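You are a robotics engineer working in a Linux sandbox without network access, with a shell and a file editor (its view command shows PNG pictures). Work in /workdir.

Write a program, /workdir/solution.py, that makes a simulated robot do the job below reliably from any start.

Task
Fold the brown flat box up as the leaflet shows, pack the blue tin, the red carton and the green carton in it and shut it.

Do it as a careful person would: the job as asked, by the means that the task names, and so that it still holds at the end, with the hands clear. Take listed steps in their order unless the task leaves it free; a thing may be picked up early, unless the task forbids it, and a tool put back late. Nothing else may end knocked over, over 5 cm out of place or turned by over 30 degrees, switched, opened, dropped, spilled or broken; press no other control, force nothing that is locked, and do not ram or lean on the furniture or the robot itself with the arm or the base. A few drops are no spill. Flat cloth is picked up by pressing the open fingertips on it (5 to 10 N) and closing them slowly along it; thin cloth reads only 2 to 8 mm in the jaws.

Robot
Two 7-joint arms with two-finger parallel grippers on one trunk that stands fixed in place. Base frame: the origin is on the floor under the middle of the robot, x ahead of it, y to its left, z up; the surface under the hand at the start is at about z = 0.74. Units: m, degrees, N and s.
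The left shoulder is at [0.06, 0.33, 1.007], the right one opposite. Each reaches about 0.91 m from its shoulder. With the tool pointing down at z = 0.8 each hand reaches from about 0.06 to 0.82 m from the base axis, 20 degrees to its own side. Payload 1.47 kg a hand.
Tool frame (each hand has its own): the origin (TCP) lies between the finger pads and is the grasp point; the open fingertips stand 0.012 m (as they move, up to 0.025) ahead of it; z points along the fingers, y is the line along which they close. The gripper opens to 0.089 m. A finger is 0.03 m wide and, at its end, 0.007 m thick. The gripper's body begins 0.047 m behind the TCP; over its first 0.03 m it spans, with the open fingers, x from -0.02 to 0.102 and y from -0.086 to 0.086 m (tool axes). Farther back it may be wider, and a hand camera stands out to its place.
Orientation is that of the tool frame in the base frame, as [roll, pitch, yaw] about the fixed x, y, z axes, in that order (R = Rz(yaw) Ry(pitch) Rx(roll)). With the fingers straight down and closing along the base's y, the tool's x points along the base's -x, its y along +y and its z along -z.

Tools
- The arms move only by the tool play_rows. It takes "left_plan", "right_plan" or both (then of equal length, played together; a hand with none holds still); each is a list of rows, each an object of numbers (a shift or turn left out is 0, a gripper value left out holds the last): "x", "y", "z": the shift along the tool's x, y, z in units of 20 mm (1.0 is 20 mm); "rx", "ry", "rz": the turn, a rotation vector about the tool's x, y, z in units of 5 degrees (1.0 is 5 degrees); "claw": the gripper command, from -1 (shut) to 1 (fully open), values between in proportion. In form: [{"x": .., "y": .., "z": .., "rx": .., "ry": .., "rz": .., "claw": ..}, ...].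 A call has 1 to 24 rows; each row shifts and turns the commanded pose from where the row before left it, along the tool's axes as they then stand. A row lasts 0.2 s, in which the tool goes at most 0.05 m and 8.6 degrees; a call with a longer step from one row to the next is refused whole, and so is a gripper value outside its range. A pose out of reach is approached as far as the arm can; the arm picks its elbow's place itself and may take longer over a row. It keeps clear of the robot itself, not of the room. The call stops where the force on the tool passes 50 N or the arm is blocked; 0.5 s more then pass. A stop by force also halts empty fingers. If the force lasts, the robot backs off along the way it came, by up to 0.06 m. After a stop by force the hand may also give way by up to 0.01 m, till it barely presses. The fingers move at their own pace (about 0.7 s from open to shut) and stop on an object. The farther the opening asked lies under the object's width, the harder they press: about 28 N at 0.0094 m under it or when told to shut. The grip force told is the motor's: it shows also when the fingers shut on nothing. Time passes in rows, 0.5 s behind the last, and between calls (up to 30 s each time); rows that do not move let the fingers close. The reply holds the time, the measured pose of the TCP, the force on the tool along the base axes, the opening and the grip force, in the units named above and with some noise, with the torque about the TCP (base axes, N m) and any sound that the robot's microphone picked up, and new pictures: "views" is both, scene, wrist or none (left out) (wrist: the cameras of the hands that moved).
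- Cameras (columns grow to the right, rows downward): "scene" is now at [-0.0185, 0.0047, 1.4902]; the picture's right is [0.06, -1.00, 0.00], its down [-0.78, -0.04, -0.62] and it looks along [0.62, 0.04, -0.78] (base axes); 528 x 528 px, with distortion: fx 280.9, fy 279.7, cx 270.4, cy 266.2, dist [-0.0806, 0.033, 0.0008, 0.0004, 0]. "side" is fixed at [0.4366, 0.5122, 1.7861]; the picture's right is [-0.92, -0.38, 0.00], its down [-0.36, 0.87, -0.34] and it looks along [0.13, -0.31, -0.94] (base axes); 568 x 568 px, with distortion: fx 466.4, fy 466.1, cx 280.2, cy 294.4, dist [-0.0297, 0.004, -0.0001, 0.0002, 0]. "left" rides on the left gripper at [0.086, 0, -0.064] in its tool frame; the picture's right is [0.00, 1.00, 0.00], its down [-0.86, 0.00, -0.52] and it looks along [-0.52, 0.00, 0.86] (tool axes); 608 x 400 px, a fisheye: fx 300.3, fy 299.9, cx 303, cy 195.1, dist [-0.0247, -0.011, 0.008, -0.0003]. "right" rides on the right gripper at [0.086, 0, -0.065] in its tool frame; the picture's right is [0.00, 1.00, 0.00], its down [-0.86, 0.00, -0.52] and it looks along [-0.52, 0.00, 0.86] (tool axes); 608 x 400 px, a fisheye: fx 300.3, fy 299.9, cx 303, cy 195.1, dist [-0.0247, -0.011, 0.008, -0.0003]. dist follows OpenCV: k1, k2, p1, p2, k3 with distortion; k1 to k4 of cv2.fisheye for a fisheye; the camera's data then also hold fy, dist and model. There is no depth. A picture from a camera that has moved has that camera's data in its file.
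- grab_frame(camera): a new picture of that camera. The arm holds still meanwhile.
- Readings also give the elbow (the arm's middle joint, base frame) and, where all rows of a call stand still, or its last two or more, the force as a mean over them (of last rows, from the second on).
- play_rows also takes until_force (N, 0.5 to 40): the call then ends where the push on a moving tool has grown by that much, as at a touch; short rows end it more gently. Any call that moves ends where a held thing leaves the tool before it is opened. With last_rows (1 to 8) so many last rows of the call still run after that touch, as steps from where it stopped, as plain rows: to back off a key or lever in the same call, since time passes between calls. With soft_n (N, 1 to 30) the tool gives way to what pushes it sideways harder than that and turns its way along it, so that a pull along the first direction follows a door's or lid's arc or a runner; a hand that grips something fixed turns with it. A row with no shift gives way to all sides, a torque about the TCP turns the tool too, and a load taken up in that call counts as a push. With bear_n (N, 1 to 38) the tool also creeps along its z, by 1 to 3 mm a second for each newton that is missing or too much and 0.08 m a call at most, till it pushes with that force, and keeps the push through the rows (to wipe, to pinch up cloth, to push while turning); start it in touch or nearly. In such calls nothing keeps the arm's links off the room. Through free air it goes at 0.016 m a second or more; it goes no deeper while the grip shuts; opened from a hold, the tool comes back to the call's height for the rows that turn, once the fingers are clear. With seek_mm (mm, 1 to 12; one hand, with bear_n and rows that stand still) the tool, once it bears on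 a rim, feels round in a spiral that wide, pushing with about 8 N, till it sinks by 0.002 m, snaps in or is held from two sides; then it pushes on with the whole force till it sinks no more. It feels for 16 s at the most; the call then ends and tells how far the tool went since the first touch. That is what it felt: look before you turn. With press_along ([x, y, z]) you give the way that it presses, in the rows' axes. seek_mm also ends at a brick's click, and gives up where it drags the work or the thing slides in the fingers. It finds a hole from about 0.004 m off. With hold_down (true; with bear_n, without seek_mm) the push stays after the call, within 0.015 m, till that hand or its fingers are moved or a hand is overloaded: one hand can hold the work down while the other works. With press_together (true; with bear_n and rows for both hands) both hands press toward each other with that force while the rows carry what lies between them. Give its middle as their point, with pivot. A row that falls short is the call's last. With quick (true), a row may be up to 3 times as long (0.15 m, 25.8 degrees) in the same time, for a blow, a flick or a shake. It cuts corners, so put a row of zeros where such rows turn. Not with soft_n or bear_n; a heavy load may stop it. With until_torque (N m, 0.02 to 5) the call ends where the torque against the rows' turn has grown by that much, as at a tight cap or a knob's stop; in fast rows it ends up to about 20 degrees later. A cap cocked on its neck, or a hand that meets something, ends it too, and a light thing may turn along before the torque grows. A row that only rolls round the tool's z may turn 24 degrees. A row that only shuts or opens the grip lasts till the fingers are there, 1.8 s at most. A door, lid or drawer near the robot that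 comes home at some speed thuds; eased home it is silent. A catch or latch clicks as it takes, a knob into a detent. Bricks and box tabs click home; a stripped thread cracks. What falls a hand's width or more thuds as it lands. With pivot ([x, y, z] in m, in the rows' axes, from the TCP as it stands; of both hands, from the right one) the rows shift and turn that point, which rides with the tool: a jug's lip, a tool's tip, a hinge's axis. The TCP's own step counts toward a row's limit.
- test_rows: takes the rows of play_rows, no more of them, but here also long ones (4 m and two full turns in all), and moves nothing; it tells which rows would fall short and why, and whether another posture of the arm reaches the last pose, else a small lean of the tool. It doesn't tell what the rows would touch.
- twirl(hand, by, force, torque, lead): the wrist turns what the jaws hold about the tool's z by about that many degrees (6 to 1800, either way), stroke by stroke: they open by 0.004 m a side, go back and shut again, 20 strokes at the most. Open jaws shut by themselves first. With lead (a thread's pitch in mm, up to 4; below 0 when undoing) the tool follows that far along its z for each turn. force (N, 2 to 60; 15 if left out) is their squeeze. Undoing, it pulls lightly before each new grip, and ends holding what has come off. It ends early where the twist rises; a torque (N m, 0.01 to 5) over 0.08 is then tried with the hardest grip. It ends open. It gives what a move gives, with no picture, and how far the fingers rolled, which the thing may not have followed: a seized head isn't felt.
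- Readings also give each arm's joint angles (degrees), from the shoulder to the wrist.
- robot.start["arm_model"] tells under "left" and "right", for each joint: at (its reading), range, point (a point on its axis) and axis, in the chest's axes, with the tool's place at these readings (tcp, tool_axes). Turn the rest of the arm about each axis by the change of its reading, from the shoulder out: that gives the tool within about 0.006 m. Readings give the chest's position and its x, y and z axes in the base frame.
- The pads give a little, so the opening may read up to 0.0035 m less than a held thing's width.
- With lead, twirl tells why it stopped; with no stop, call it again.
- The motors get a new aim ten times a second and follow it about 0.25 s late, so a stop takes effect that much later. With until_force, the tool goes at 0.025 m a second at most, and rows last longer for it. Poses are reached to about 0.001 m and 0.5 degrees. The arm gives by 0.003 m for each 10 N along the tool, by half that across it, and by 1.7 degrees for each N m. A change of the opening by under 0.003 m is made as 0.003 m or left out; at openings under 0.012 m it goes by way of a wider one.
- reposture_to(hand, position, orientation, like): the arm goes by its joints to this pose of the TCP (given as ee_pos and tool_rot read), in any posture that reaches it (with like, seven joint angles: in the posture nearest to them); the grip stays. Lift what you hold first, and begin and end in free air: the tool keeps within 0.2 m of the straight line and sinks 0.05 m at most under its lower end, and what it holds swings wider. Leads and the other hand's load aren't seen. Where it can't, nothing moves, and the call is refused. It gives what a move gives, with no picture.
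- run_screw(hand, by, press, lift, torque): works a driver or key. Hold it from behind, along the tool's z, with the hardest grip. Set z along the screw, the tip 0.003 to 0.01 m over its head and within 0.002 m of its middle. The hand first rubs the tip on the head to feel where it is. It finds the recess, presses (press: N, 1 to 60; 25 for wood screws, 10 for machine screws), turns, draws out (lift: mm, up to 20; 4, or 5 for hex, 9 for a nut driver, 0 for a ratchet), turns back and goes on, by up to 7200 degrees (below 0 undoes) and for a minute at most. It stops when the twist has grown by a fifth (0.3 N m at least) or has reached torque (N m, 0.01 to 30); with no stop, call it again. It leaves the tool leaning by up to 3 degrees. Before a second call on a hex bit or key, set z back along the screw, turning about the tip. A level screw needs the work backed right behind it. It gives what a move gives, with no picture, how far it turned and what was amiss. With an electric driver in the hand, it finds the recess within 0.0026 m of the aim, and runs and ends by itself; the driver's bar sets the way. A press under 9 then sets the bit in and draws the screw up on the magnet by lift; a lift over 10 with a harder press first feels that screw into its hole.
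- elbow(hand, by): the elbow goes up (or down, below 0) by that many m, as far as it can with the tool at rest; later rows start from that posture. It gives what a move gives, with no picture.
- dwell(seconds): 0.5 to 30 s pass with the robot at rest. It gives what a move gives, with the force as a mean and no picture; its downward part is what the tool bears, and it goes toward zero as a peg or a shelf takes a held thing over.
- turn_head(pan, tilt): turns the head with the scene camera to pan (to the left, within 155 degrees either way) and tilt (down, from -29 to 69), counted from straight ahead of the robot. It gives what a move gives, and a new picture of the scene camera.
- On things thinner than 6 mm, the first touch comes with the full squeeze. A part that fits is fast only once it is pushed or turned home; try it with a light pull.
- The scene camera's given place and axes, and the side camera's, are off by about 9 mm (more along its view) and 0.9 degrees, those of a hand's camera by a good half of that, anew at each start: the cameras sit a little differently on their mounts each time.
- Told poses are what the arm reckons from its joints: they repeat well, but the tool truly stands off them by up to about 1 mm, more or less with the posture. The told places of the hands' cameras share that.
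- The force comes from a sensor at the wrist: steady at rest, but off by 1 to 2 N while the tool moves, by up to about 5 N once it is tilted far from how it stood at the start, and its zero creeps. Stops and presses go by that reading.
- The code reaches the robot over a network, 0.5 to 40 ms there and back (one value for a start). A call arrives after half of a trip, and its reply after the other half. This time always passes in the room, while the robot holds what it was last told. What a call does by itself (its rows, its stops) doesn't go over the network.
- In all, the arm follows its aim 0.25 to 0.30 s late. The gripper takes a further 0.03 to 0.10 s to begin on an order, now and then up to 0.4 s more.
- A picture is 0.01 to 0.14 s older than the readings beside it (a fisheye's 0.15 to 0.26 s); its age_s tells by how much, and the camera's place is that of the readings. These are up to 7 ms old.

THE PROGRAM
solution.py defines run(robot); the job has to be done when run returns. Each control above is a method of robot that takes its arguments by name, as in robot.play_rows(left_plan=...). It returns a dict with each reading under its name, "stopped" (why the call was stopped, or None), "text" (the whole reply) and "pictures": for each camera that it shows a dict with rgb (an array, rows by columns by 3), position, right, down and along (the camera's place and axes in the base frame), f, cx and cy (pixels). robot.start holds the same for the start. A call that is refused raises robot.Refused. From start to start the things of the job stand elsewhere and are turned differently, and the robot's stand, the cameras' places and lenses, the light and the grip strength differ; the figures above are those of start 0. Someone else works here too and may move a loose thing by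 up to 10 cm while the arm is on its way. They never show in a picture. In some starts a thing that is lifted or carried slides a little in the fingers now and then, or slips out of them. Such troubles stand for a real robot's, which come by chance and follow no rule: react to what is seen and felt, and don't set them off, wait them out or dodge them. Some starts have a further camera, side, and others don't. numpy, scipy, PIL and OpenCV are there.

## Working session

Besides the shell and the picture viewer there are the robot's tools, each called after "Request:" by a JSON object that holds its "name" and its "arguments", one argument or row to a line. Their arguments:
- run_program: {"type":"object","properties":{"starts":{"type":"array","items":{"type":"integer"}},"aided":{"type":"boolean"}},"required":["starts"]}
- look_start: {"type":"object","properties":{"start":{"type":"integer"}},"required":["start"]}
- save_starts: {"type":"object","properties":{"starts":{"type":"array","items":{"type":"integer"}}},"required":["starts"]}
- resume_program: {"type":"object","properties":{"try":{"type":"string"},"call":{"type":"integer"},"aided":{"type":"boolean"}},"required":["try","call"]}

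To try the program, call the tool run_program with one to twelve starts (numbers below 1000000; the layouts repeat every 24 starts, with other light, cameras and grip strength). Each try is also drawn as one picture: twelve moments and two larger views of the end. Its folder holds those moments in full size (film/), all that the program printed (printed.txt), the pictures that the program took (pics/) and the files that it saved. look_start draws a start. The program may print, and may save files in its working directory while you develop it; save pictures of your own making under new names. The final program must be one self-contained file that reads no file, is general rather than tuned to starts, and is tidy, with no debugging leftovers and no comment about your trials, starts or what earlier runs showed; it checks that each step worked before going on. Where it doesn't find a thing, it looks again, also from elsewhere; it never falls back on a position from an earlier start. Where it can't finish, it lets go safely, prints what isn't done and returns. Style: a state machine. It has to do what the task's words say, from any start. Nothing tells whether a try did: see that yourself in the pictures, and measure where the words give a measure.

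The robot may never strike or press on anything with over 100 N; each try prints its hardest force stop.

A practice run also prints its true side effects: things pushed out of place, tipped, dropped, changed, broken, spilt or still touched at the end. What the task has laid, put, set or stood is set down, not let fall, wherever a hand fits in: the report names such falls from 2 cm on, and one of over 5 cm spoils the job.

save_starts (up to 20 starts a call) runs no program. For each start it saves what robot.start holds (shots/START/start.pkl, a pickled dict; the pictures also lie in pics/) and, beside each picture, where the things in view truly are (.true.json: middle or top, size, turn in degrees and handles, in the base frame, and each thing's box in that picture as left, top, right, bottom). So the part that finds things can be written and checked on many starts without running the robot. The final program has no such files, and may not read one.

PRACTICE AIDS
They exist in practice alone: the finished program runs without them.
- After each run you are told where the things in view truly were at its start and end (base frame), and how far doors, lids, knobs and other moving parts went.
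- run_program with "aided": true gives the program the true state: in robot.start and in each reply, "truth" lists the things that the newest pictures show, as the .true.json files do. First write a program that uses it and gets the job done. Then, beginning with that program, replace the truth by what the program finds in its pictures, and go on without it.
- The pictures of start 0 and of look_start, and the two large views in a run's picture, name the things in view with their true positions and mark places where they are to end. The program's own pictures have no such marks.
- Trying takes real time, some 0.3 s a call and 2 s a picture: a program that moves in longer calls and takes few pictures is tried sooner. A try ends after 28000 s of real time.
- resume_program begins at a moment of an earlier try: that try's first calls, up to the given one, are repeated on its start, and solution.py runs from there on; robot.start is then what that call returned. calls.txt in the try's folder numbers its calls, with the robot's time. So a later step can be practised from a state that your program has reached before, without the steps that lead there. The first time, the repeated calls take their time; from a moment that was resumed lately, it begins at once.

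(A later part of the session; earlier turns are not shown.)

```bash
cd /workdir; ./L 040_start16 | awk '/== 8 /{exit} {print}' | cut -c1-200
```

```text
## /workdir/runs/040_start16
== 0 find the flat box call 0 try 0 real 0
1 togeth/stand_ba t6 L[349.4 313.4 347.5] F[0.1 -0.1 0. ] w88.9 R[355.8 -295.5 345. ] F[0.2 0.4 0.1] w88.9   |
2 togeth/stand_ba t7 L[329.9 345.1 367. ] F[-0.1 0.1 0. ] w88.9 R[329.6 -344.7 367.5] F[0.2 0.2 0. ] w88.9   |
3 stand_/find_bla t9   |
4 stand_/find_bla t10   |
5 find_b/<module> t11   |
6 wait/views t12   |
7 views/find_bla t12 pic scene   |
8 togeth/survey t16 L[-0.1 166.4 211.5] F[-0.1 0.1 0.2] w88.9 R[-19.9 -133.7 210.6] F[0.1 -0. 0.1] w88.9   | box[-21.2 -12.5  -0.1]
9 wait/views t17   |
10 views/survey t17 pic left   |
11 views/survey t17 pic right   |
12 togeth/survey t22 L[59.7 106. 191.6] F[-0.1 0.1 0.2] w88.9 R[-127.5 -125. 195. ] F[0.1 -0.1 0.1] w88.9   |
13 togeth/survey t24 L[59.7 106.1 191.6] F[-0.2 0. 0.2] w88.9 R[-150.2 -123.7 191.2] F[-0. -0.1 -0.1] w88.9   |
14 wait/views t25   |
15 views/survey t25 pic left   |
16 views/survey t25 pic right   |
CAL x 449.0(+0.2) y 211.3(+0.3) yaw 0.0(+0.0) [0.88, 0.75, 0.76, 0.81, 0.76]
GOODS blue tin [ 434.1 -232.2  -10.4] [ 4.1 -4.2  0.6]
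GOODS red carton [ 450.9 -147.3  -15.2] [ 1.9 -1.3  0.8]
GOODS green carton [470.9 -69.9 -15.6] [3.9 0.1 0.4]
== 1 fold the near side call 16 try 0 real 54
17 move/travel t28 L[23.6 -20. 13.9] F[-0.3 -0.1 -0.2]   | box[-0.2 -0.3 -0. ]
18 feel/hold t29 L[23.9 -20.1 5.7] F[-0.4 0. 1.1] TOUCH  |
19 press/hold t30 L[23.9 -19.9 4. ] F[-4.8 1.9 28.8]   |
20 press/hold t32 L[23.8 -19.9 4. ] F[1.9 0.4 27.5]   |
21 press/hold t33 L[23.8 -19.9 4. ] F[4.5 -0.7 30.1]   |
22 move/travel t35 R[-160.5 -29.8 77.2] F[0. 0. 0.] w88.9   |
23 wait/views t36   |
24 views/look t36 pic right   |
LOOK 1 93/0.76 x 449>449.5(+0.7) y 211>212.0(+1.0) yaw 0>-0.1(-0.1) NS 0>5.6(+5.6)
25 move/travel t38 R[-172.6 -20.3 11.4] F[0.1 -0.1 -0.2]   |
26 move/pry t40 R[-172.4 -20.1 0.5] F[-0.5 -2.6 5.9]   |
27 move/pry t41 R[-164.7 -19.3 0.8] F[-4.4 -0.7 2.7]   |
28 move/pry t43 R[-164.7 -19.4 0.9] F[-11.3 -3.3 4.3]   |
29 move/pry t44 R[-164.7 -19.4 1. ] F[-14.3 -4.3 3.6]   |
30 move/pry t44 R[-164.6 -19.5 1. ] F[-15. -2. 1.1]   |
31 move/pry t49 R[-147.5 -19.3 38.3] F[-12.6 -5.1 7.9]   | NS=51
32 move/pry t51 R[-172.9 -20. 38.3] F[0.2 0. -0.1]   | NS=22
33 move/travel t52 R[-173. -20.4 16.3] F[0. -0.1 0. ]   |
34 move/push_up t53 R[-172.9 -20. 5.9] F[-0.2 -0. 0. ]   |
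35 move/push_up t57 R[-120.7 -18.6 38.3] F[-3.6 0.9 1.2]   | NS=86
36 move/fold_sid t59 R[-91.4 -33.8 29.2] F[-4.4 -0.6 2. ]   | NS=134
37 wait/fold_sid t65 l[23.8 -20.4 4. ] F[4.5 -0.8 29.8] r[-91.3 -33.7 29.1] F[-4.2 -0.3 1.5]   |
38 move/fold_sid t67 R[-140.5 -35.2 38.3] F[0.1 0. -0.2]   | NS=78
== 2 slide the blank into free room call 38 try 0 real 175
SITE {'x': 452.0, 'y': 220.0, 'yaw': 3.0} brink 288.0
39 releas/travel t69 L[14.4 -19.7 23.5] F[-0.3 -0.2 -0.1]   | box[-4.4 -0.4 -0.3]
40 move/travel t72 L[51.5 230.9 129.5] F[-0.1 -0.1 0. ]   |
41 move/travel t76 R[-105.9 -25.1 20.7] F[-0.1 -0. 0. ] w45.1   |
42 move/grip t77 R[-105.8 -25.2 19.5] F[-0. 0.2 -0.1] w2.8   | NS=90
43 move/slide t78 R[-95.1 -22.4 19.3] F[-0.1 -0. -0.3] w2.8   | box[4.8 7.7 2.8]
44 move/grip t79 R[-102.6 -25. 19.9] F[-0.1 0. -0.1] w39.9   | NS=78 box[-1.2 -0.2 -0.3]
== 3 fold the far side call 44 try 0 real 195
45 move/travel t84 R[-28.8 -25.2 80.7] F[0. 0. -0.1]   |
46 move/travel t86 R[-24.9 -24.9 15.7] F[-0.1 0.1 0.1]   |
47 feel/hold t87 R[-25.3 -25.2 8.3] F[-0.1 0.1 0.8] TOUCH  |
48 press/hold t88 R[-25.2 -24.9 7. ] F[-6. -7.5 27.8]   |
49 press/hold t90 R[-25.1 -24.8 7.2] F[-4.5 -3.5 28.1]   |
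50 press/hold t91 R[-25.1 -24.8 7.2] F[-6.1 -2.7 30.4]   |
51 press/hold t92 R[-25.1 -24.7 7.2] F[-5.8 -1.3 29.7]   |
52 move/travel t98 L[145.3 6.8 87.5] F[0.1 0.2 0. ]   |
53 move/travel t99 L[159.6 -30.2 65.6] F[-0.1 -0.1 0.5]   |
54 wait/views t100   |
55 views/look t100 pic left   |
LOOK 2 50/0.70 x 452>450.9(-0.3) y 220>220.5(+0.3) yaw 3>3.1(+0.3) FS 0>0.0(-0.1)
56 move/travel t102 L[173.1 -25.6 13.1] F[0. 0. 0.]   | box[ 0.3 -0.4 -0.3]
57 move/pry t104 L[172.6 -25.9 0.2] F[-2.1 0.5 3.7]   |
58 move/pry t106 L[164.8 -25.2 0.6] F[5.8 -0.4 0.4]   |
59 move/pry t107 L[164.7 -25.2 2.2] F[13.9 -1.5 -0.1]   | FS=2
60 move/pry t108 L[164.5 -25. 1. ] F[17.1 -1.4 0.3]   | FS=0
61 move/pry t112 L[147. -24.7 38. ] F[11.7 0.6 7.3]   | FS=51
62 move/pry t114 L[172.4 -26.1 38.5] F[-0.4 0.1 0. ]   | FS=22
63 move/travel t115 L[172.4 -25.4 16.9] F[-0.1 0. 0.1]   |
64 move/push_up t116 L[172.9 -25.8 5.7] F[-0.4 0.1 0.1]   |
65 move/push_up t120 L[119.9 -25.9 38.2] F[3.3 1.4 1.5]   | FS=88
66 move/fold_sid t123 L[91. 53.5 30. ] F[3. -1.6 1.9]   | FS=134
67 wait/fold_sid t130 l[90.8 53.6 29.9] F[3. -1.1 2.2] r[-24.1 -25.1 7.2] F[-5.5 -0.7 29.3]   |
68 move/fold_sid t131 L[140.5 54.2 38. ] F[-0.1 0. 0.2]   | FS=78
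== 4 fold the far back ear call 68 try 0 real 317
69 move/travel t136 L[136.5 94.4 79.2] F[-0.3 0.2 0.2]   |
70 move/travel t140 L[134.7 114.4 15.2] F[-0.2 0.1 0.4]   |
71 move/fold_ear t143 L[77.8 55.9 12.4] F[-0.9 0. 0.3]   | FS=72 FBE=152
72 wait/fold_ear t148 l[77.6 56.1 12.2] F[-0.6 0.6 0.4] r[-23.7 -25. 7.3] F[-4.8 -0.3 28.9]   |
73 move/fold_ear t150 L[79.1 106. 9.9] F[-0.3 0.1 -0.1]   | FBE=88
== 5 fold the near back ear call 73 try 0 real 368
74 move/travel t154 L[-137.8 110.8 16.2] F[-0. -0.2 0.4]   |
75 move/fold_ear t157 L[-74. 47.6 10.8] F[0.7 0.4 0. ]   | NS=72 NBE=159
76 wait/fold_ear t163 l[-73.6 47.7 11. ] F[0.8 0.1 0.3] r[-23.6 -25.2 7.2] F[-4. -0.3 28.7]   |
77 move/fold_ear t164 L[-83. 97.5 8.6] F[-0. -0.8 0.4]   | NBE=92
== 6 fold the far front ear call 77 try 0 real 411
78 releas/travel t166 R[-26.6 -34.5 17.3] F[0. 0. -0.3]   | box[-1.2 -4.9  0.2]
79 move/travel t167 R[0.6 -150.3 131. ] F[0.2 -0. 0. ]   |
80 wait/views t168   |
81 views/look t168 pic right   |
LOOK 3 55/0.48 x 451>446.1(-4.0) y 221>216.0(+0.3) yaw 3>3.6(+0.2)
82 move/travel t170 L[1.1 51.7 14.7] F[0. 0.1 0.2]   | box[ 3.8 -0.7 -0.4]
83 feel/hold t172 L[0.5 51.1 8.2] F[0.4 0.2 1. ] TOUCH  |
84 press/hold t173 L[0.4 51.2 6.1] F[-1.6 0.6 24.3]   |
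85 move/travel t175 R[133.1 -113.9 13.6] F[0.2 -0. -0.3]   |
86 move/fold_ear t178 R[68.4 -61.5 11.8] F[-0.3 -0.4 -0.3]   | FS=76 FFE=136
87 wait/fold_ear t184 l[0.4 51.3 6. ] F[-2.1 0.7 26.6] r[68.4 -61.3 12.1] F[-0. -0.3 -0.1]   |
88 move/fold_ear t185 R[78.8 -105.5 10.6] F[0.1 0.2 0.1]   | FFE=79
== 7 fold the near front ear call 88 try 0 real 469
89 move/travel t188 R[-134.8 -113.2 14.5] F[0. 0.2 -0.2]   |
90 move/fold_ear t191 R[-69.8 -60.7 12.7] F[0.6 -0.6 0.2]   | NS=75 NFE=144
91 wait/fold_ear t196 l[0.6 51.1 6.1] F[-1.8 0.6 26.4] r[-69.5 -61. 12.7] F[0.8 -0.5 0.2]   |
92 move/fold_ear t198 R[-78.8 -106. 10.3] F[0.2 0.1 0. ]   | NFE=84
```

```bash
cd /workdir; ./L 040_start0 | awk '/== 8 /{f=1} f' | grep -vE 'wait/views|views/|stand_|togeth|let_go' | cut -c1-200
```

```text
== 8 raise the front wall call 91 try 0 real 516
92 move/travel t206 R[-0.8 -206.8 11.5] F[0.5 0.7 0.2]   |
93 move/pry t208 R[0.1 -206.5 0. ] F[-0.2 -0.1 3.4]   |
94 move/pry t209 R[1. -197.5 -0.1] F[0.8 -2.9 4.2]   |
95 move/pry t211 R[1. -197.5 0.1] F[-1.2 -8.4 5.4]   |
96 move/pry t215 R[0.8 -171.7 65. ] F[0.4 -5.5 2.6]   | FW=29 WT=13 IW=12
97 move/pry t217 R[-0.6 -206.6 65.5] F[0.4 0.9 -0.2]   | FW=7 WT=-1 IW=-1
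98 move/travel t218 R[-0.2 -207. 16. ] F[0.4 0.7 0. ]   |
99 move/push_up t219 R[-0.2 -206.3 6.2] F[0.3 0.8 0. ]   |
100 move/push_up t223 R[-0.6 -98.3 82.9] F[-0.4 -0.9 0.2]   | NFE=88 FW=86 WT=7 IW=6 FFE=88
101 move/raise_fr t225 R[-0.4 -191.5 90.6] F[0.5 0.8 0.1]   | NFE=79 FW=40 WT=1 IW=1 FFE=82
102 move/travel t228 R[-0.2 -169.4 152.4] F[0.4 1. -0.1] w50.0   |
LOOK 4 38/0.31 x 501>500.0(+0.8) y 219>216.9(-1.5) yaw 1>0.8(-0.0) FW 40>41.6(+1.6) IW 0>0.7(-0.5)
!! Trouble in 'raise the front wall': the box is not seen where it was
LOOK 5 203/0.44 x 497>497.2(-0.0) y 220>220.8(+0.1) yaw 1>0.6(-0.4) FW 40>40.4(+1.2)
== 8 raise the front wall call 125 try 1 real 671
126 move/travel t268 L[-0.1 52.2 14.5] F[-0.1 0. -0.3]   |
127 feel/hold t270 L[-0.1 51.2 8. ] F[-0.2 0.1 0.4] TOUCH  |
128 press/hold t271 L[0.1 51.2 6.2] F[-3.3 -0.5 26. ]   |
129 press/hold t272 L[0.2 51.2 6.2] F[-1.9 1. 25.4]   |
130 move/travel t276 R[-0.9 -206.7 16.5] F[0.3 0.8 -0.2]   |
131 move/push_up t277 R[0.3 -206.8 6.6] F[0.2 1. 0. ]   |
132 move/push_up t281 R[0. -98.7 83.4] F[0.4 -1. 0.9]   | NS=74 NFE=88 FW=86 WT=5 IW=4 FFE=88
133 move/raise_fr t283 R[-0.2 -191.6 91.3] F[0.3 1. 0. ]   | NFE=79 FW=42 WT=1 IW=1 FFE=82
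134 move/travel t286 R[-0.3 -169.6 152.6] F[0.3 0.7 -0.2] w50.3   |
LOOK 6 42/0.36 x 497>498.7(+1.5) y 221>219.6(-1.0) yaw 1>0.8(-0.0) FW 40>41.3(-0.8) IW 0>5.6(+4.4)
!! Trouble in 'raise the front wall': the box is not seen where it was
LOOK 7 198/0.43 x 495>494.8(+0.0) y 224>223.4(+0.3) yaw 1>0.5(-0.1) FW 40>42.7(+1.2)
== 8 raise the front wall call 157 try 2 real 815
158 move/travel t327 L[-0.9 53.4 13.7] F[-0.3 -0.2 0.1]   |
159 feel/hold t328 L[-1.3 53. 8. ] F[-0.3 -0.3 1.2] TOUCH  |
160 press/hold t330 L[-1.2 52.9 6.1] F[-3.3 1.2 26.4]   |
161 press/hold t331 L[-1.2 52.9 6.1] F[-1.6 1.1 25.6]   |
162 move/travel t335 R[0.4 -206.6 16.1] F[0.7 1. 0.4]   |
163 move/push_up t336 R[-0.2 -207.2 6.2] F[0.5 0.8 0.1]   |
164 move/push_up t340 R[-0.2 -98.7 82.5] F[-0.1 -0.9 0.4]   | NFE=88 FW=87 WT=4 IW=4 FFE=88
165 move/raise_fr t342 R[-0.4 -191.7 90. ] F[0.4 0.7 -0.4]   | NFE=79 FW=44 WT=1 IW=1 FFE=82
166 move/travel t344 R[0.4 -170.1 151.7] F[0.3 0.8 -0.2] w50.0   |
LOOK 8 50/0.41 x 495>496.4(+1.6) y 223>222.7(-0.5) yaw 0>0.8(+0.1) FW 40>45.0(+1.3) IW 0>0.1(-1.2)
== 9 bend the inner wall call 168 try 0 real 882
169 move/travel t348 R[-29.6 -163.2 84.2] F[0.4 0.5 -1. ] w50.0   |
170 move/bend_inn t350 R[-29.8 -135.1 55.6] F[0.3 0.6 -1.2] w50.0   |
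171 move/grip t351 R[-30.3 -134.1 54.2] F[0.9 0.7 -1.1] w3.0   |
172 move/bend_inn t354 R[-29.9 -125.6 24.1] F[1.2 0.5 4. ] w3.3   | FW=3 WT=10 IW=105
173 wait/bend_inn t359 l[-2.4 53.5 6.1] F[-0.2 0. 26.3] r[-29.9 -125.6 23.8] F[1.1 0.8 3.5] w3.0   |
174 move/bend_inn t362 R[-30. -114.5 58.6] F[2.1 0.4 -1.3] w3.0   | FW=43 WT=2 IW=64
175 move/grip t362 R[-29.9 -114.1 59.8] F[0.2 0.3 0.4] w30.0   | FW=32
176 move/bend_inn t364 R[-30.5 -100.3 101.7] F[0.4 0.7 0.3] w30.0   | FW=26 IW=61
== 10 roll the front wall over call 176 try 0 real 947
177 move/travel t367 R[55. -125.5 71.6] F[0.2 0.3 -1.5] w88.1   |
178 move/roll_ove t368 R[55.4 -103.6 58.2] F[0.2 0.5 -1.4] w88.1   |
179 move/roll_ove t370 R[56. -63.3 65.9] F[0.1 -5.5 -0.6] w88.8   | NFE=86 FW=79 FFE=86
180 move/roll_ove t373 R[56.2 -67.1 53.7] F[1.2 -2.2 -1.3] w61.1   | NFE=88 FW=84 IW=63 FFE=88
181 move/coax t374 R[54.9 -65. 45.3] F[0.5 1.2 6.1] w62.2   | NFE=91 WT=4 IW=76 FFE=91
182 move/coax t376 R[55.5 -65.2 44.2] F[-1.3 -2.9 8.6] w52.2   | NFE=96 FW=87 WT=3 IW=79 FFE=96 box[-1.5  0.7  0. ]
183 move/coax t377 R[55.5 -62.5 42.2] F[0.9 -0.1 1.2] w48.1 STOP stopped in row 3 (right hand): the held thing left the tool; the commanded pose is now the measured one  | NS=78 NFE=102 FW=91 WT=5 IW=
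184 move/coax t379 R[55.6 -61.8 38.9] F[-0.6 5. 12.6] w50.3   | IW=87
185 move/coax t380 R[55.7 -62.6 39.9] F[-3.1 1.6 16.6] w44.4   | NS=80 WT=3 IW=92 FS=80
186 move/coax t382 R[56. -63. 42.9] F[-6.6 -1.2 25.7] w38.1   | NS=81 WT=8 FS=82
187 move/coax t383 R[56.1 -63.7 42.2] F[-6.2 -0.6 25.8] w36.3   | NFE=100 WT=3 IW=99 FFE=100
188 move/coax t384 R[57. -69. 28.5] F[1.9 1.5 -0.5] w26.6 STOP stopped in row 2 (right hand): the held thing left the tool; the commanded pose is now the measured one  | NS=85 NFE=90 FW=90 WT=18 IW=12
189 move/coax t385 R[57.2 -69.6 27.2] F[0.2 2.6 11.9] w25.2   | WT=21 IW=122
190 move/coax t386 R[57.1 -71.3 24.7] F[0.4 1.1 10. ] w21.8   | WT=26 IW=126
191 releas/roll_ove t387 L[-8. 51.6 28.5] F[-0.2 -0.1 -0.1] r[57.3 -72.1 23. ] F[0.5 0.5 8.9] w20.0   | NS=87 WT=31 FS=87
192 move/coax t388 R[57.2 -73.2 22.4] F[1.4 3. 7. ] w18.5   | WT=35
193 move/coax t389 R[56.9 -75.6 21.8] F[1.1 -0.6 6.7] w14.1   | WT=44
194 move/coax t391 R[57.3 -75.2 22.8] F[-0.1 1.6 2.4] w19.6   | WT=36 IW=122 box[-1.6 -2.1  0. ]
195 move/coax t392 R[57.3 -77.9 11.5] F[-0. -1.1 6.6] w20.0   | WT=40 IW=123 box[-1.6 -4.9 -0.1]
196 move/coax t393 R[56.5 -79.6 8.4] F[1.2 -0.5 2.7] w9.6   | WT=55 box[-2.  -1.1 -0.5]
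197 move/coax t394 R[55.3 -78.2 7.3] F[0.4 -0.2 1.6] w15.5   | WT=49 box[-3.8 -3.1  0.2]
198 move/travel t398 L[-55.4 -75.5 65.4] F[-0.4 0.4 -0.2]   | IW=122
199 move/latch t400 L[-55.3 -75.2 55.5] F[-0.2 -0.2 0.1]   |
200 press/latch t401 L[-54.8 -75.7 51.8] F[-6.8 1.9 26.5]   | WT=58 IW=116 tilt1
201 press/latch t402 L[-54.7 -74.9 50.5] F[-2.6 1.8 26.7]   | NS=88 WT=70 IW=104 FS=88
202 press/latch t404 L[-54.7 -74.6 50.4] F[-0.4 0. 26.6]   |
203 move/coax t405 R[55.3 -79.2 7.2] F[2. -1.9 0.3] w9.6   | WT=72 IW=109
204 move/coax t406 R[54.7 -77.4 7.4] F[0.4 0.6 0. ] w14.4  ['heard: click, click'] | WT=81 IW=98 box[-4.8 -1.9  1. ]
205 releas/latch t408 L[-62.5 -72.6 68.4] F[0.2 0.1 0. ]   |
== 11 slide the tray call 205 try 0 real 1095
206 move/travel t410 L[1. 199.6 130.9] F[0.1 -0. -0.1]   |
207 move/grip t411 R[55. -77.3 7.3] F[0.3 0.6 0. ] w24.4   |
208 move/travel t412 R[-0. -78.4 10.4] F[0.2 0.7 -0.1] w24.4   |
209 move/grip t413 R[-0. -78.4 10.3] F[0.2 0.6 -0.1] w9.6   | IW=100 box[-4.  -0.1  0.2]
SITE {'x': 548.0, 'y': 110.0, 'yaw': 0.0} brink 436.0
210 move/slide t416 R[49.2 -191.4 10.8] F[0.2 1. 0.1] w9.2   | box[  46.3 -113.    -0.6]
== 12 raise the back wall call 210 try 0 real 1118
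211 move/travel t419 L[40.9 198.4 163.8] F[0. 0.1 0.1] w60.3   | box[-3.6  0.6  0.3]
LOOK 9 94/0.52 x 548>544.0(-0.4) y 110>113.6(+3.0) yaw 0>0.0(-0.3) LID 0>-0.4(-0.5) BW 0>-1.1(-1.1)
214 move/travel t424 L[1.4 345.2 12.7] F[-0.1 0.3 -0.1]   | box[ 0.4 -2.9  0.3]
215 move/pry t426 L[1.3 344.8 0. ] F[-1.1 0.2 2.8]   |
216 move/pry t428 L[1.7 335.7 0.3] F[-0.4 1.8 2. ]   |
217 move/pry t429 L[1.7 333.9 0.4] F[-0.6 3.4 2.2]   |
218 move/pry t430 L[1.3 333.2 0.4] F[0.4 4.7 1.1] r[4.5 -82.8 10.8] F[0.3 -2.6 -0.1] w9.2   | box[ 0.8 -4.7  0. ]
219 move/pry t430 L[1.4 333. 0.4] F[-0.6 5. 1.9] r[4.6 -83. 10.8] F[0.5 -2.5 -0.1] w9.2   |
220 move/pry t435 L[1.1 245.7 181.1] F[0.2 0.1 -0.5]   | box[ 0.4 -3.   0.3]
221 move/pry t436 L[1.4 344.3 182.2] F[0.2 -0. -0.3]   |
!! Trouble in 'raise the back wall': the panel's edge slipped off the finger
224 move/grip t439 R[4.4 -76.9 10.9] F[0.4 0.8 -0.1] w25.2   | WT=79
LOOK 10 283/0.52 x 549>543.6(-1.1) y 106>110.2(+0.2) yaw 1>-0.3(-0.3) BW -1>-0.2(+0.2) LID -0>5.5(-0.2)
== 12 raise the back wall call 244 try 1 real 1264
245 move/grip t475 R[-210.5 -456.3 355.3] F[0.3 0.7 -0.2] w23.7   | box[ 1.1 -0.2  0.3]
246 move/travel t479 R[0.2 -79.8 10.9] F[0.4 0.8 -0.2] w23.7   |
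247 move/grip t481 R[-0.6 -79. 11.1] F[1.1 -0.1 3.1] w9.2   | IW=102
248 move/travel t484 L[40.4 200.5 163.8] F[-0.2 0.3 -0.1] w59.6   |
LOOK 11 104/0.54 x 544>543.7(-0.8) y 110>110.8(+1.2) yaw -0>-0.9(-0.2) LID 6>3.7(-2.6) BW -0>1.3(+1.6)
251 move/travel t488 L[0.7 347.2 12.3] F[-0. 0.5 -0.2] r[0. -79.4 11. ] F[-0.6 0.4 2.4] w9.2   |
252 move/pry t490 L[0.3 347.3 0.2] F[-1.5 -0.2 3.9]   |
253 move/pry t492 L[0.7 337.8 0.2] F[-0.2 1.4 1.9] r[-0.2 -79.4 11. ] F[-0.8 0.6 2.9] w9.2   |
254 move/pry t493 L[0.4 335.4 0.2] F[-0.3 2.8 2.6]   | box[ 0.5 -1.7  0.3]
255 move/pry t494 L[0.4 333.7 0.3] F[-0.1 3.7 0.7]   | box[ 1.  -2.9  0.4]
256 move/pry t495 L[0.5 333.4 0.3] F[-0.8 5. 2.4] r[0.3 -81.4 10.7] F[-1.6 -3.5 3.6] w9.2   |
257 move/pry t496 L[-0.4 332.2 0.3] F[0.4 5.5 0.5] r[0.7 -82.5 11. ] F[0.5 -2.9 1.9] w9.6   | box[ 1.  -4.1  0.6]
258 move/pry t500 L[0.2 245.8 180.1] F[-0.1 1.3 -0.4]   | BW=25 LID=32 FL=2 box[ 1.1 -1.1  0.1] tilt1
259 move/pry t502 L[0.5 345.6 180.9] F[0.1 0.7 -0.3]   |
!! Trouble in 'raise the back wall': the panel's edge slipped off the finger
262 move/grip t504 R[-0.5 -74.5 9.8] F[0.4 0.9 0. ] w25.2   | WT=77
LOOK 12 242/0.47 x 542>543.9(-0.3) y 104>109.4(+0.8) yaw -2>-1.1(-0.1) BW 1>2.7(-0.6) LID 4>9.5(+1.6)
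== 12 raise the back wall call 282 try 2 real 1430
283 move/grip t541 R[-204.9 -458.6 355.5] F[0.2 1. -0.1] w24.1   | box[ 0.3 -0.8  0.1]
284 move/travel t545 R[-2. -76.8 10.5] F[0.4 1.1 0.1] w24.1   |
285 move/grip t546 R[-2.1 -78. 10.9] F[0.1 1.1 -0.1] w9.6   | IW=103
286 move/travel t548 L[40.1 199. 163.1] F[-0. 0.2 0.3] w59.9   |
LOOK 13 103/0.52 x 544>543.8(-0.8) y 109>111.4(+1.5) yaw -1>-1.4(-0.3) LID 10>8.1(+0.1) BW 3>2.7(-0.6)
289 move/travel t554 L[0.6 336. 9.6] F[-10.7 -2.7 23.9]   | box[ 0.6 -2.2  0.3]
290 move/sweep_ba t559 L[-0.1 107.3 144.9] F[-0.3 1.1 0.6]   | BW=58 LID=39 FL=-0
291 move/sweep_ba t561 L[0.1 100.3 71.3] F[0.2 2.1 1.5]   | BW=73 LID=32
292 move/sweep_ba t562 L[0.4 99.2 42.7] F[-2.4 3.6 8.9]   | BW=84 LID=18
293 wait/sweep_ba t565 l[0.6 99.1 42.6] F[-2. 3.3 8.7] r[-1.4 -80.9 10.8] F[1. -1.5 -0.1] w9.2   |
294 move/raise_ba t568 L[1.1 313.1 114.3] F[-0.1 -0. -0.1]   | BW=36 LID=16
295 move/travel t572 L[40. 199.7 294. ] F[-0. 0.2 -0.4] w59.9   |
LOOK 14 92/0.41 x 544>545.2(+0.6) y 111>109.8(-0.2) yaw -1>-0.9(+0.2) LID 10>14.0(-2.1) BW 40>37.6(+1.6)
== 13 bend the near wing call 297 try 0 real 1540
298 move/travel t576 L[-124.6 229.1 168.3] F[-0.6 -0.1 -0.2] w59.9   | box[-0.6  0.1 -0.2]
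299 move/bend_win t577 L[-124.8 197.9 129. ] F[-0.4 -0. 0. ] w59.9   |
300 move/grip t578 L[-124.3 195.9 126.2] F[-0.3 0.2 -0.2] w3.0   |
301 move/bend_win t583 L[-76.9 118.9 160.1] F[-3.9 0.6 4.1] w3.7 r[-2.6 -78.7 11.3] F[2.5 1.9 0.6] w9.6   | BW=44 LID=37 NW=128 FL=-2 box[ 1.8 -0.4 -1.1]
302 wait/bend_win t586 l[-76.7 118.9 159.9] F[-2.9 0.6 3.4] w3.7 r[-2.7 -78.8 11.2] F[2.7 2. 0.3] w9.6   |
303 move/bend_win t588 L[-104.6 120.7 166.4] F[-0.7 2.9 0. ] w3.0 r[-3.4 -80.5 10.5] F[1.1 -2.2 0.9] w9.2   | BW=61 LID=9 NW=74 box[-0.6 -2.2  0. ]
304 move/grip t589 L[-104.6 119.5 166. ] F[0.1 0. -0.1] w30.0   | BW=34 LID=15 NW=71 box[-0.8  0.3 -0.2]
305 move/bend_win t591 L[-104.4 138.7 223.7] F[-0.5 0.1 -0.2] w30.0   |
306 move/travel t594 L[39.9 200.3 296.6] F[0.1 0.3 -0.5] w59.9   |
LOOK 15 103/0.48 x 545>544.9(+0.3) y 110>110.9(+0.9) yaw -1>-1.0(+0.1) LID 14>12.9(-2.5) BW 38>36.7(+2.3) NW 72>60.0(-11.1)
== 14 bend the far wing call 308 try 0 real 1622
309 move/travel t600 L[121.3 231.6 221.3] F[-1.2 0.4 0.2] w59.9   | box[-0.3 -1.  -0.2]
310 move/travel t602 L[124.6 233.4 166. ] F[-0.5 -0.2 0.4] w59.9   |
311 move/bend_win t603 L[124.2 200.6 127.1] F[-0.6 -0. 0. ] w59.9   |
312 move/grip t604 L[123.7 198.3 124.2] F[-0.5 0.4 0. ] w3.0   |
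313 move/bend_win t609 L[77.7 118.7 162.1] F[3.8 0.6 1.9] w4.1 r[-4.1 -78.5 11.1] F[-2.8 1.8 1. ] w9.6   | BW=44 LID=36 FWG=128 box[-2.1 -0.2  0.8]
314 wait/bend_win t612 l[77.4 119. 162.3] F[3.7 0.7 1.5] w4.1 r[-4.1 -78.4 11.1] F[-2.4 2.1 1.1] w9.6   |
315 move/bend_win t614 L[104.4 120.9 167.3] F[0.8 3.1 1.2] w3.0 r[-3.1 -82.3 10.7] F[-2.1 -1.9 1.6] w9.6   | BW=60 LID=10 FWG=74 box[-0.3 -4.1 -0.1]
316 move/grip t615 L[103.9 118.4 167.2] F[0.2 0.4 -0.2] w30.0   | BW=35 LID=16 FWG=71 box[-0.3 -1.  -0.2]
317 move/bend_win t617 L[104.1 137.1 224. ] F[-0.1 -0. -0.4] w30.0   |
318 move/travel t620 L[39.7 200.5 291.7] F[-0.1 0.2 -0.3] w59.9   |
LOOK 16 117/0.40 x 545>545.0(+0.4) y 111>109.2(-0.8) yaw -1>-1.4(-0.3) LID 13>20.3(+4.7) BW 37>30.1(-4.7) FWG 72>79.8(+8.8)
!! Trouble in 'bend the far wing': the box is not seen where it was
323 move/grip t624 R[-3.5 -78.8 10.5] F[0.5 1. -0.1] w25.2   | WT=75
LOOK 17 279/0.45 x 541>544.4(-0.2) y 105>109.6(-0.2) yaw -1>-1.4(-0.3) BW 37>33.3(-1.4) LID 13>17.5(+2.0) FWG 72>73.2(+2.2)
== 14 bend the far wing call 343 try 1 real 1789
== 15 fold the flap call 343 try 0 real 1789
344 move/grip t660 R[-203.1 -459.5 355.4] F[0.2 0.9 -0.2] w23.7   | box[0.2 0.2 0.3]
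345 move/travel t664 R[-1.2 -77.5 10.6] F[0.3 0.6 -0.4] w23.7   |
346 move/grip t665 R[-1.2 -77.7 11.6] F[0.4 0.9 -0.2] w9.6   | IW=105
347 move/travel t668 L[56.3 259.4 197.7] F[-0.7 0.6 -0.1] w59.9   |
348 move/bend_fla t670 L[56.1 230.3 162.8] F[-0.2 0.2 -0.1] w59.9   |
349 move/grip t671 L[55.8 228.1 159.9] F[-0.2 -0. 0. ] w3.3   | FL=0
350 move/bend_fla t675 L[56.6 269.9 35.5] F[1.5 1. 0.6] w3.3   | BW=0 LID=8 FL=124
351 wait/bend_fla t681 l[56.8 269.8 35.4] F[0.9 4. 0.6] w3.3 r[-1.2 -78.5 11.6] F[0.1 -2.3 0.5] w9.2   |
352 move/bend_fla t684 L[56.5 266.7 87.8] F[0.5 0.3 -0.4] w3.0   | BW=7 LID=17 FL=73
353 move/grip t684 L[56.5 266.8 87.6] F[0.3 0.2 -0.5] w30.0   | LID=15 FL=72
354 move/bend_fla t686 L[55.2 258. 148.3] F[0.5 0.2 -0.5] w30.0   |
355 move/travel t688 L[40.2 199.9 239.8] F[-0. 0.2 -0.4] w59.9   |
LOOK 18 119/0.52 x 544>545.3(-0.1) y 110>110.3(+0.3) yaw -1>-2.1(-0.4) LID 18>9.8(-5.1) BW 12>15.6(+8.2) FL 72>68.3(-3.4)
== 16 fold the far wing call 357 try 0 real 1891
358 move/travel t694 L[129.3 191.5 78.8] F[0.2 0.4 -0.2]   |
359 move/flatten_ t697 L[73.7 214.3 14.7] F[0.3 0.1 0.1]   | BW=0 LID=7 FWG=69
360 wait/flatten_ t703 l[73.8 214.3 14.7] F[0.2 -0.2 0.2] r[-0.8 -78.2 11.5] F[0.8 1. -0.2] w9.2   |
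361 move/flatten_ t705 L[121. 191. 79.4] F[0.1 0.1 -0.1]   | LID=10
362 move/travel t709 L[40.3 199.6 233.7] F[0.2 0.1 -0.2] w59.9   | BW=2
LOOK 19 112/0.49 x 545>545.7(+0.3) y 110>109.9(-0.3) yaw -2>-2.5(-0.8) LID 10>7.6(-2.3) BW 16>12.0(+9.9) FWG 90>72.6(+3.9)
!! Trouble in 'fold the far wing': the far wing stands at 73 degrees
367 move/grip t713 R[-0.8 -77.7 11.4] F[0.6 0.8 -0.7] w25.2   | WT=73
LOOK 20 262/0.46 x 539>544.6(-0.6) y 105>110.1(+0.3) yaw 0>-1.9(+0.1) BW 12>2.1(-0.4) LID 8>9.7(-0.5) FWG 73>69.5(+0.8)
== 16 fold the far wing call 387 try 1 real 2030
388 move/grip t747 R[-199. -461.8 355.4] F[0.5 1.1 -0.4] w24.4   | box[ 0.6 -0.3 -0.1]
389 move/travel t751 R[-0.1 -78.8 10.3] F[0.5 1.1 -0.2] w24.4   |
390 move/grip t752 R[-0.3 -79.8 9.9] F[0.3 1.1 -0.3] w9.2   | IW=107 box[ 1.  -1.6 -0. ]
391 move/travel t756 L[131. 206.7 49.2] F[0.4 0.2 0. ]   |
392 move/flatten_ t759 L[75.1 215.5 16.8] F[3.6 1.9 3.1]   | BW=-0 LID=0 FWG=146 box[-1.1 -2.2  1.4]
393 wait/flatten_ t764 l[74.6 215.5 16.3] F[3.3 2. 2.6] r[-0.7 -80.1 9.9] F[-1.8 -0.2 -0.4] w9.6   | FWG=147
394 move/flatten_ t766 L[120.6 207. 51.6] F[0.5 0.3 -0.5]   | BW=3 LID=5 FWG=86 box[ 1.4 -1.6 -0.1]
395 move/travel t770 L[40.4 200. 188.2] F[0.5 0. -0.2] w59.9   |
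LOOK 21 129/0.53 x 545>546.1(+0.1) y 110>114.3(+5.9) yaw -2>-2.4(-0.4) LID 10>30.0(+25.0) BW 2>-9.2(-12.5) FWG 90>85.7(-0.4)
== 17 fold the near wing call 397 try 0 real 2106
398 move/travel t775 L[-133.7 198.6 48.9] F[0.7 0.4 -0.2]   | box[ 0.1 -5.9  0.4]
399 move/flatten_ t778 L[-70. 214.4 16. ] F[-0.9 -0.8 4.1] r[-0.4 -83.9 9.8] F[1.8 2. -0.4] w9.6   | BW=-0 LID=0 NW=152 box[ 2.5 -5.8 -1.2]
400 wait/flatten_ t784 l[-69.9 214.4 15.8] F[-0.4 -0.7 3.6] r[-0.4 -83.8 9.8] F[1.8 2.2 -0.3] w9.6   |
401 move/flatten_ t786 L[-118.8 197.5 52.8] F[0.4 0.3 -0.2]   | BW=3 LID=5 NW=89 box[ 0.4 -5.7  0.4]
402 move/travel t789 L[40.6 200.5 202.3] F[0.1 0.2 -0.4] w59.9   |
LOOK 22 132/0.54 x 546>546.7(+0.5) y 114>115.9(+7.3) yaw -2>-2.7(-0.7) LID 30>27.6(+22.7) BW -9>-4.3(-7.4) NW 90>45.0(-44.1)
!! Trouble in 'fold the near wing': the near wing stands at 45 degrees
407 move/grip t793 R[-0.8 -85.5 9.6] F[0.4 0.9 -0.5] w25.2   |
LOOK 23 318/0.47 x 541>545.4(-0.8) y 104>108.3(+0.1) yaw -1>-2.5(-0.5) BW -4>0.5(-2.8) LID 28>7.4(+2.4) NW 45>76.5(-12.5)
== 17 fold the near wing call 427 try 1 real 2252
428 move/grip t829 R[-195.3 -462.6 355.4] F[0.3 0.8 -0.3] w23.7   | box[ 0.8 -0.1  0.5]
429 move/travel t833 R[0.1 -79.5 9.2] F[0.1 1.2 -0.3] w23.7   |
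430 move/grip t834 R[-0.4 -79.9 9.5] F[0.1 1.1 -0.2] w9.2   | box[ 1.6 -1.4 -0.3]
431 move/travel t837 L[-127.7 210.2 42.7] F[0.1 0. 0.2]   |
432 move/flatten_ t840 L[-73. 215.4 14.9] F[-2.3 1.5 2.8]   | BW=0 LID=0 NW=147 box[ 4.  -2.  -1.4]
433 wait/flatten_ t845 l[-73. 215.4 14.9] F[-2.1 1.4 3. ] r[0.4 -80.2 9.7] F[2. -0.9 0.1] w9.6   |
434 move/flatten_ t847 L[-120.3 209.8 43.7] F[0.3 0.1 -0.1]   | BW=2 LID=4 NW=89 box[ 1.7 -1.6 -0.6]
435 move/travel t850 L[39.6 200.4 174.7] F[0.5 -0.1 -0.1] w59.9   |
LOOK 24 133/0.53 x 545>547.0(-0.2) y 108>112.3(+5.4) yaw -2>-2.7(+0.2) LID 7>-3.3(-7.7) BW 1>-1.5(-3.8) NW 90>45.2(-43.9)
!! Trouble in 'fold the near wing': the near wing stands at 45 degrees
440 move/grip t855 R[-1.3 -84. 9.4] F[0.5 1. -0.4] w25.2   | WT=71
LOOK 25 326/0.49 x 545>547.0(-0.2) y 103>106.6(+0.7) yaw -4>-3.1(-0.1) BW -1>0.4(-3.2) LID -3>7.4(+2.7) NW 45>90.6(+1.6)
== 17 fold the near wing call 460 try 2 real 2391
461 move/grip t890 R[-191.5 -463.2 355.1] F[0.6 0.8 -0.6] w23.7   | box[ 0.2 -0.7  0.1]
462 move/travel t894 R[-2.1 -76.6 10.9] F[0.8 1.1 -0.3] w23.7   |
463 move/grip t895 R[-2.4 -77.9 10.7] F[0.6 1. -0.4] w9.2   | IW=109
464 move/travel t898 L[-126.5 208.9 43.6] F[0.3 0.1 -0.4]   |
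465 move/flatten_ t901 L[-73.2 213.5 14.8] F[-2.6 0.9 2.6]   | BW=0 LID=0 NW=150 box[ 3.1 -0.3 -1.3]
466 wait/flatten_ t906 l[-73.1 213.6 14.8] F[-2.4 0.8 2.4] r[-1.8 -78.8 10.7] F[2.6 -0.9 -0.1] w9.6   |
467 move/flatten_ t908 L[-120.5 208.8 43.5] F[0.8 0.4 -0.5]   | BW=2 LID=4 NW=89 box[0.6 0.8 0. ]
468 move/travel t912 L[39.2 200. 174.7] F[0.1 0. 0. ] w59.9   |
LOOK 26 150/0.57 x 547>547.7(+0.1) y 107>112.5(+5.2) yaw -3>-2.9(+0.2) LID 7>-6.0(-10.2) BW 0>0.6(-1.2) NW 90>84.2(-5.1)
== 18 pack the blue tin call 470 try 0 real 2457
471 move/grip t914 R[-3.2 -82.9 11.2] F[0.6 1.6 0.7] w30.3   | FW=88 WT=61 IW=94 box[  0.3 -12.2  -0.2]
472 move/travel t917 L[-1.1 260.2 203.6] F[0.6 -0.2 -0.5] w59.9   | WT=59 BW=4 IW=93 box[  0.1 -14.9  -0.1]
473 move/travel t919 R[54. -174.1 95.8] F[0.5 1. -0.5] w72.5   | NFE=82 FW=52 WT=43 BW=12 LID=8 IW=69 FS=83 FFE=84 box[  2.6 -35.8   0.4]
GOODS blue tin [588.8 -65.8  -1.3] [-2.2  1.2 -0.3]
476 move/pack t921 R[50.1 -174. 38.5] F[0.9 0.8 4.7] w73.6   | NS=83 NFE=77 FW=36 WT=46 BW=9 FFE=77 box[  2.4 -33.3   1.2]
477 feel/pack t922 R[49.6 -174. 38.5] F[0.8 0.4 0.9] w73.3 TOUCH  |
!! Trouble in 'pack the blue tin': the fingers don't go down beside the blue tin
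LOOK 28 126/0.16 x 550>550.3(+3.3) y 90>82.7(+1.7) yaw -4>-0.1(+1.9)
!! Trouble in 'pack the blue tin': the box is not found
LOOK 29 132/0.17 x 550>551.1(+4.1) y 89>81.9(+0.9) yaw -4>0.1(+2.1)
!! Trouble in 'pack the blue tin': the box is not found
END {'NS': 81, 'NFE': 77, 'NBE': 89, 'FBE': 88, 'FW': 38, 'WT': 44, 'BW': 9, 'LID': 8, 'NW': 89, 'FL': 71, 'IW': 70, 'FWG': 86, 'FS': 81, 'FFE': 78} real 2625
```

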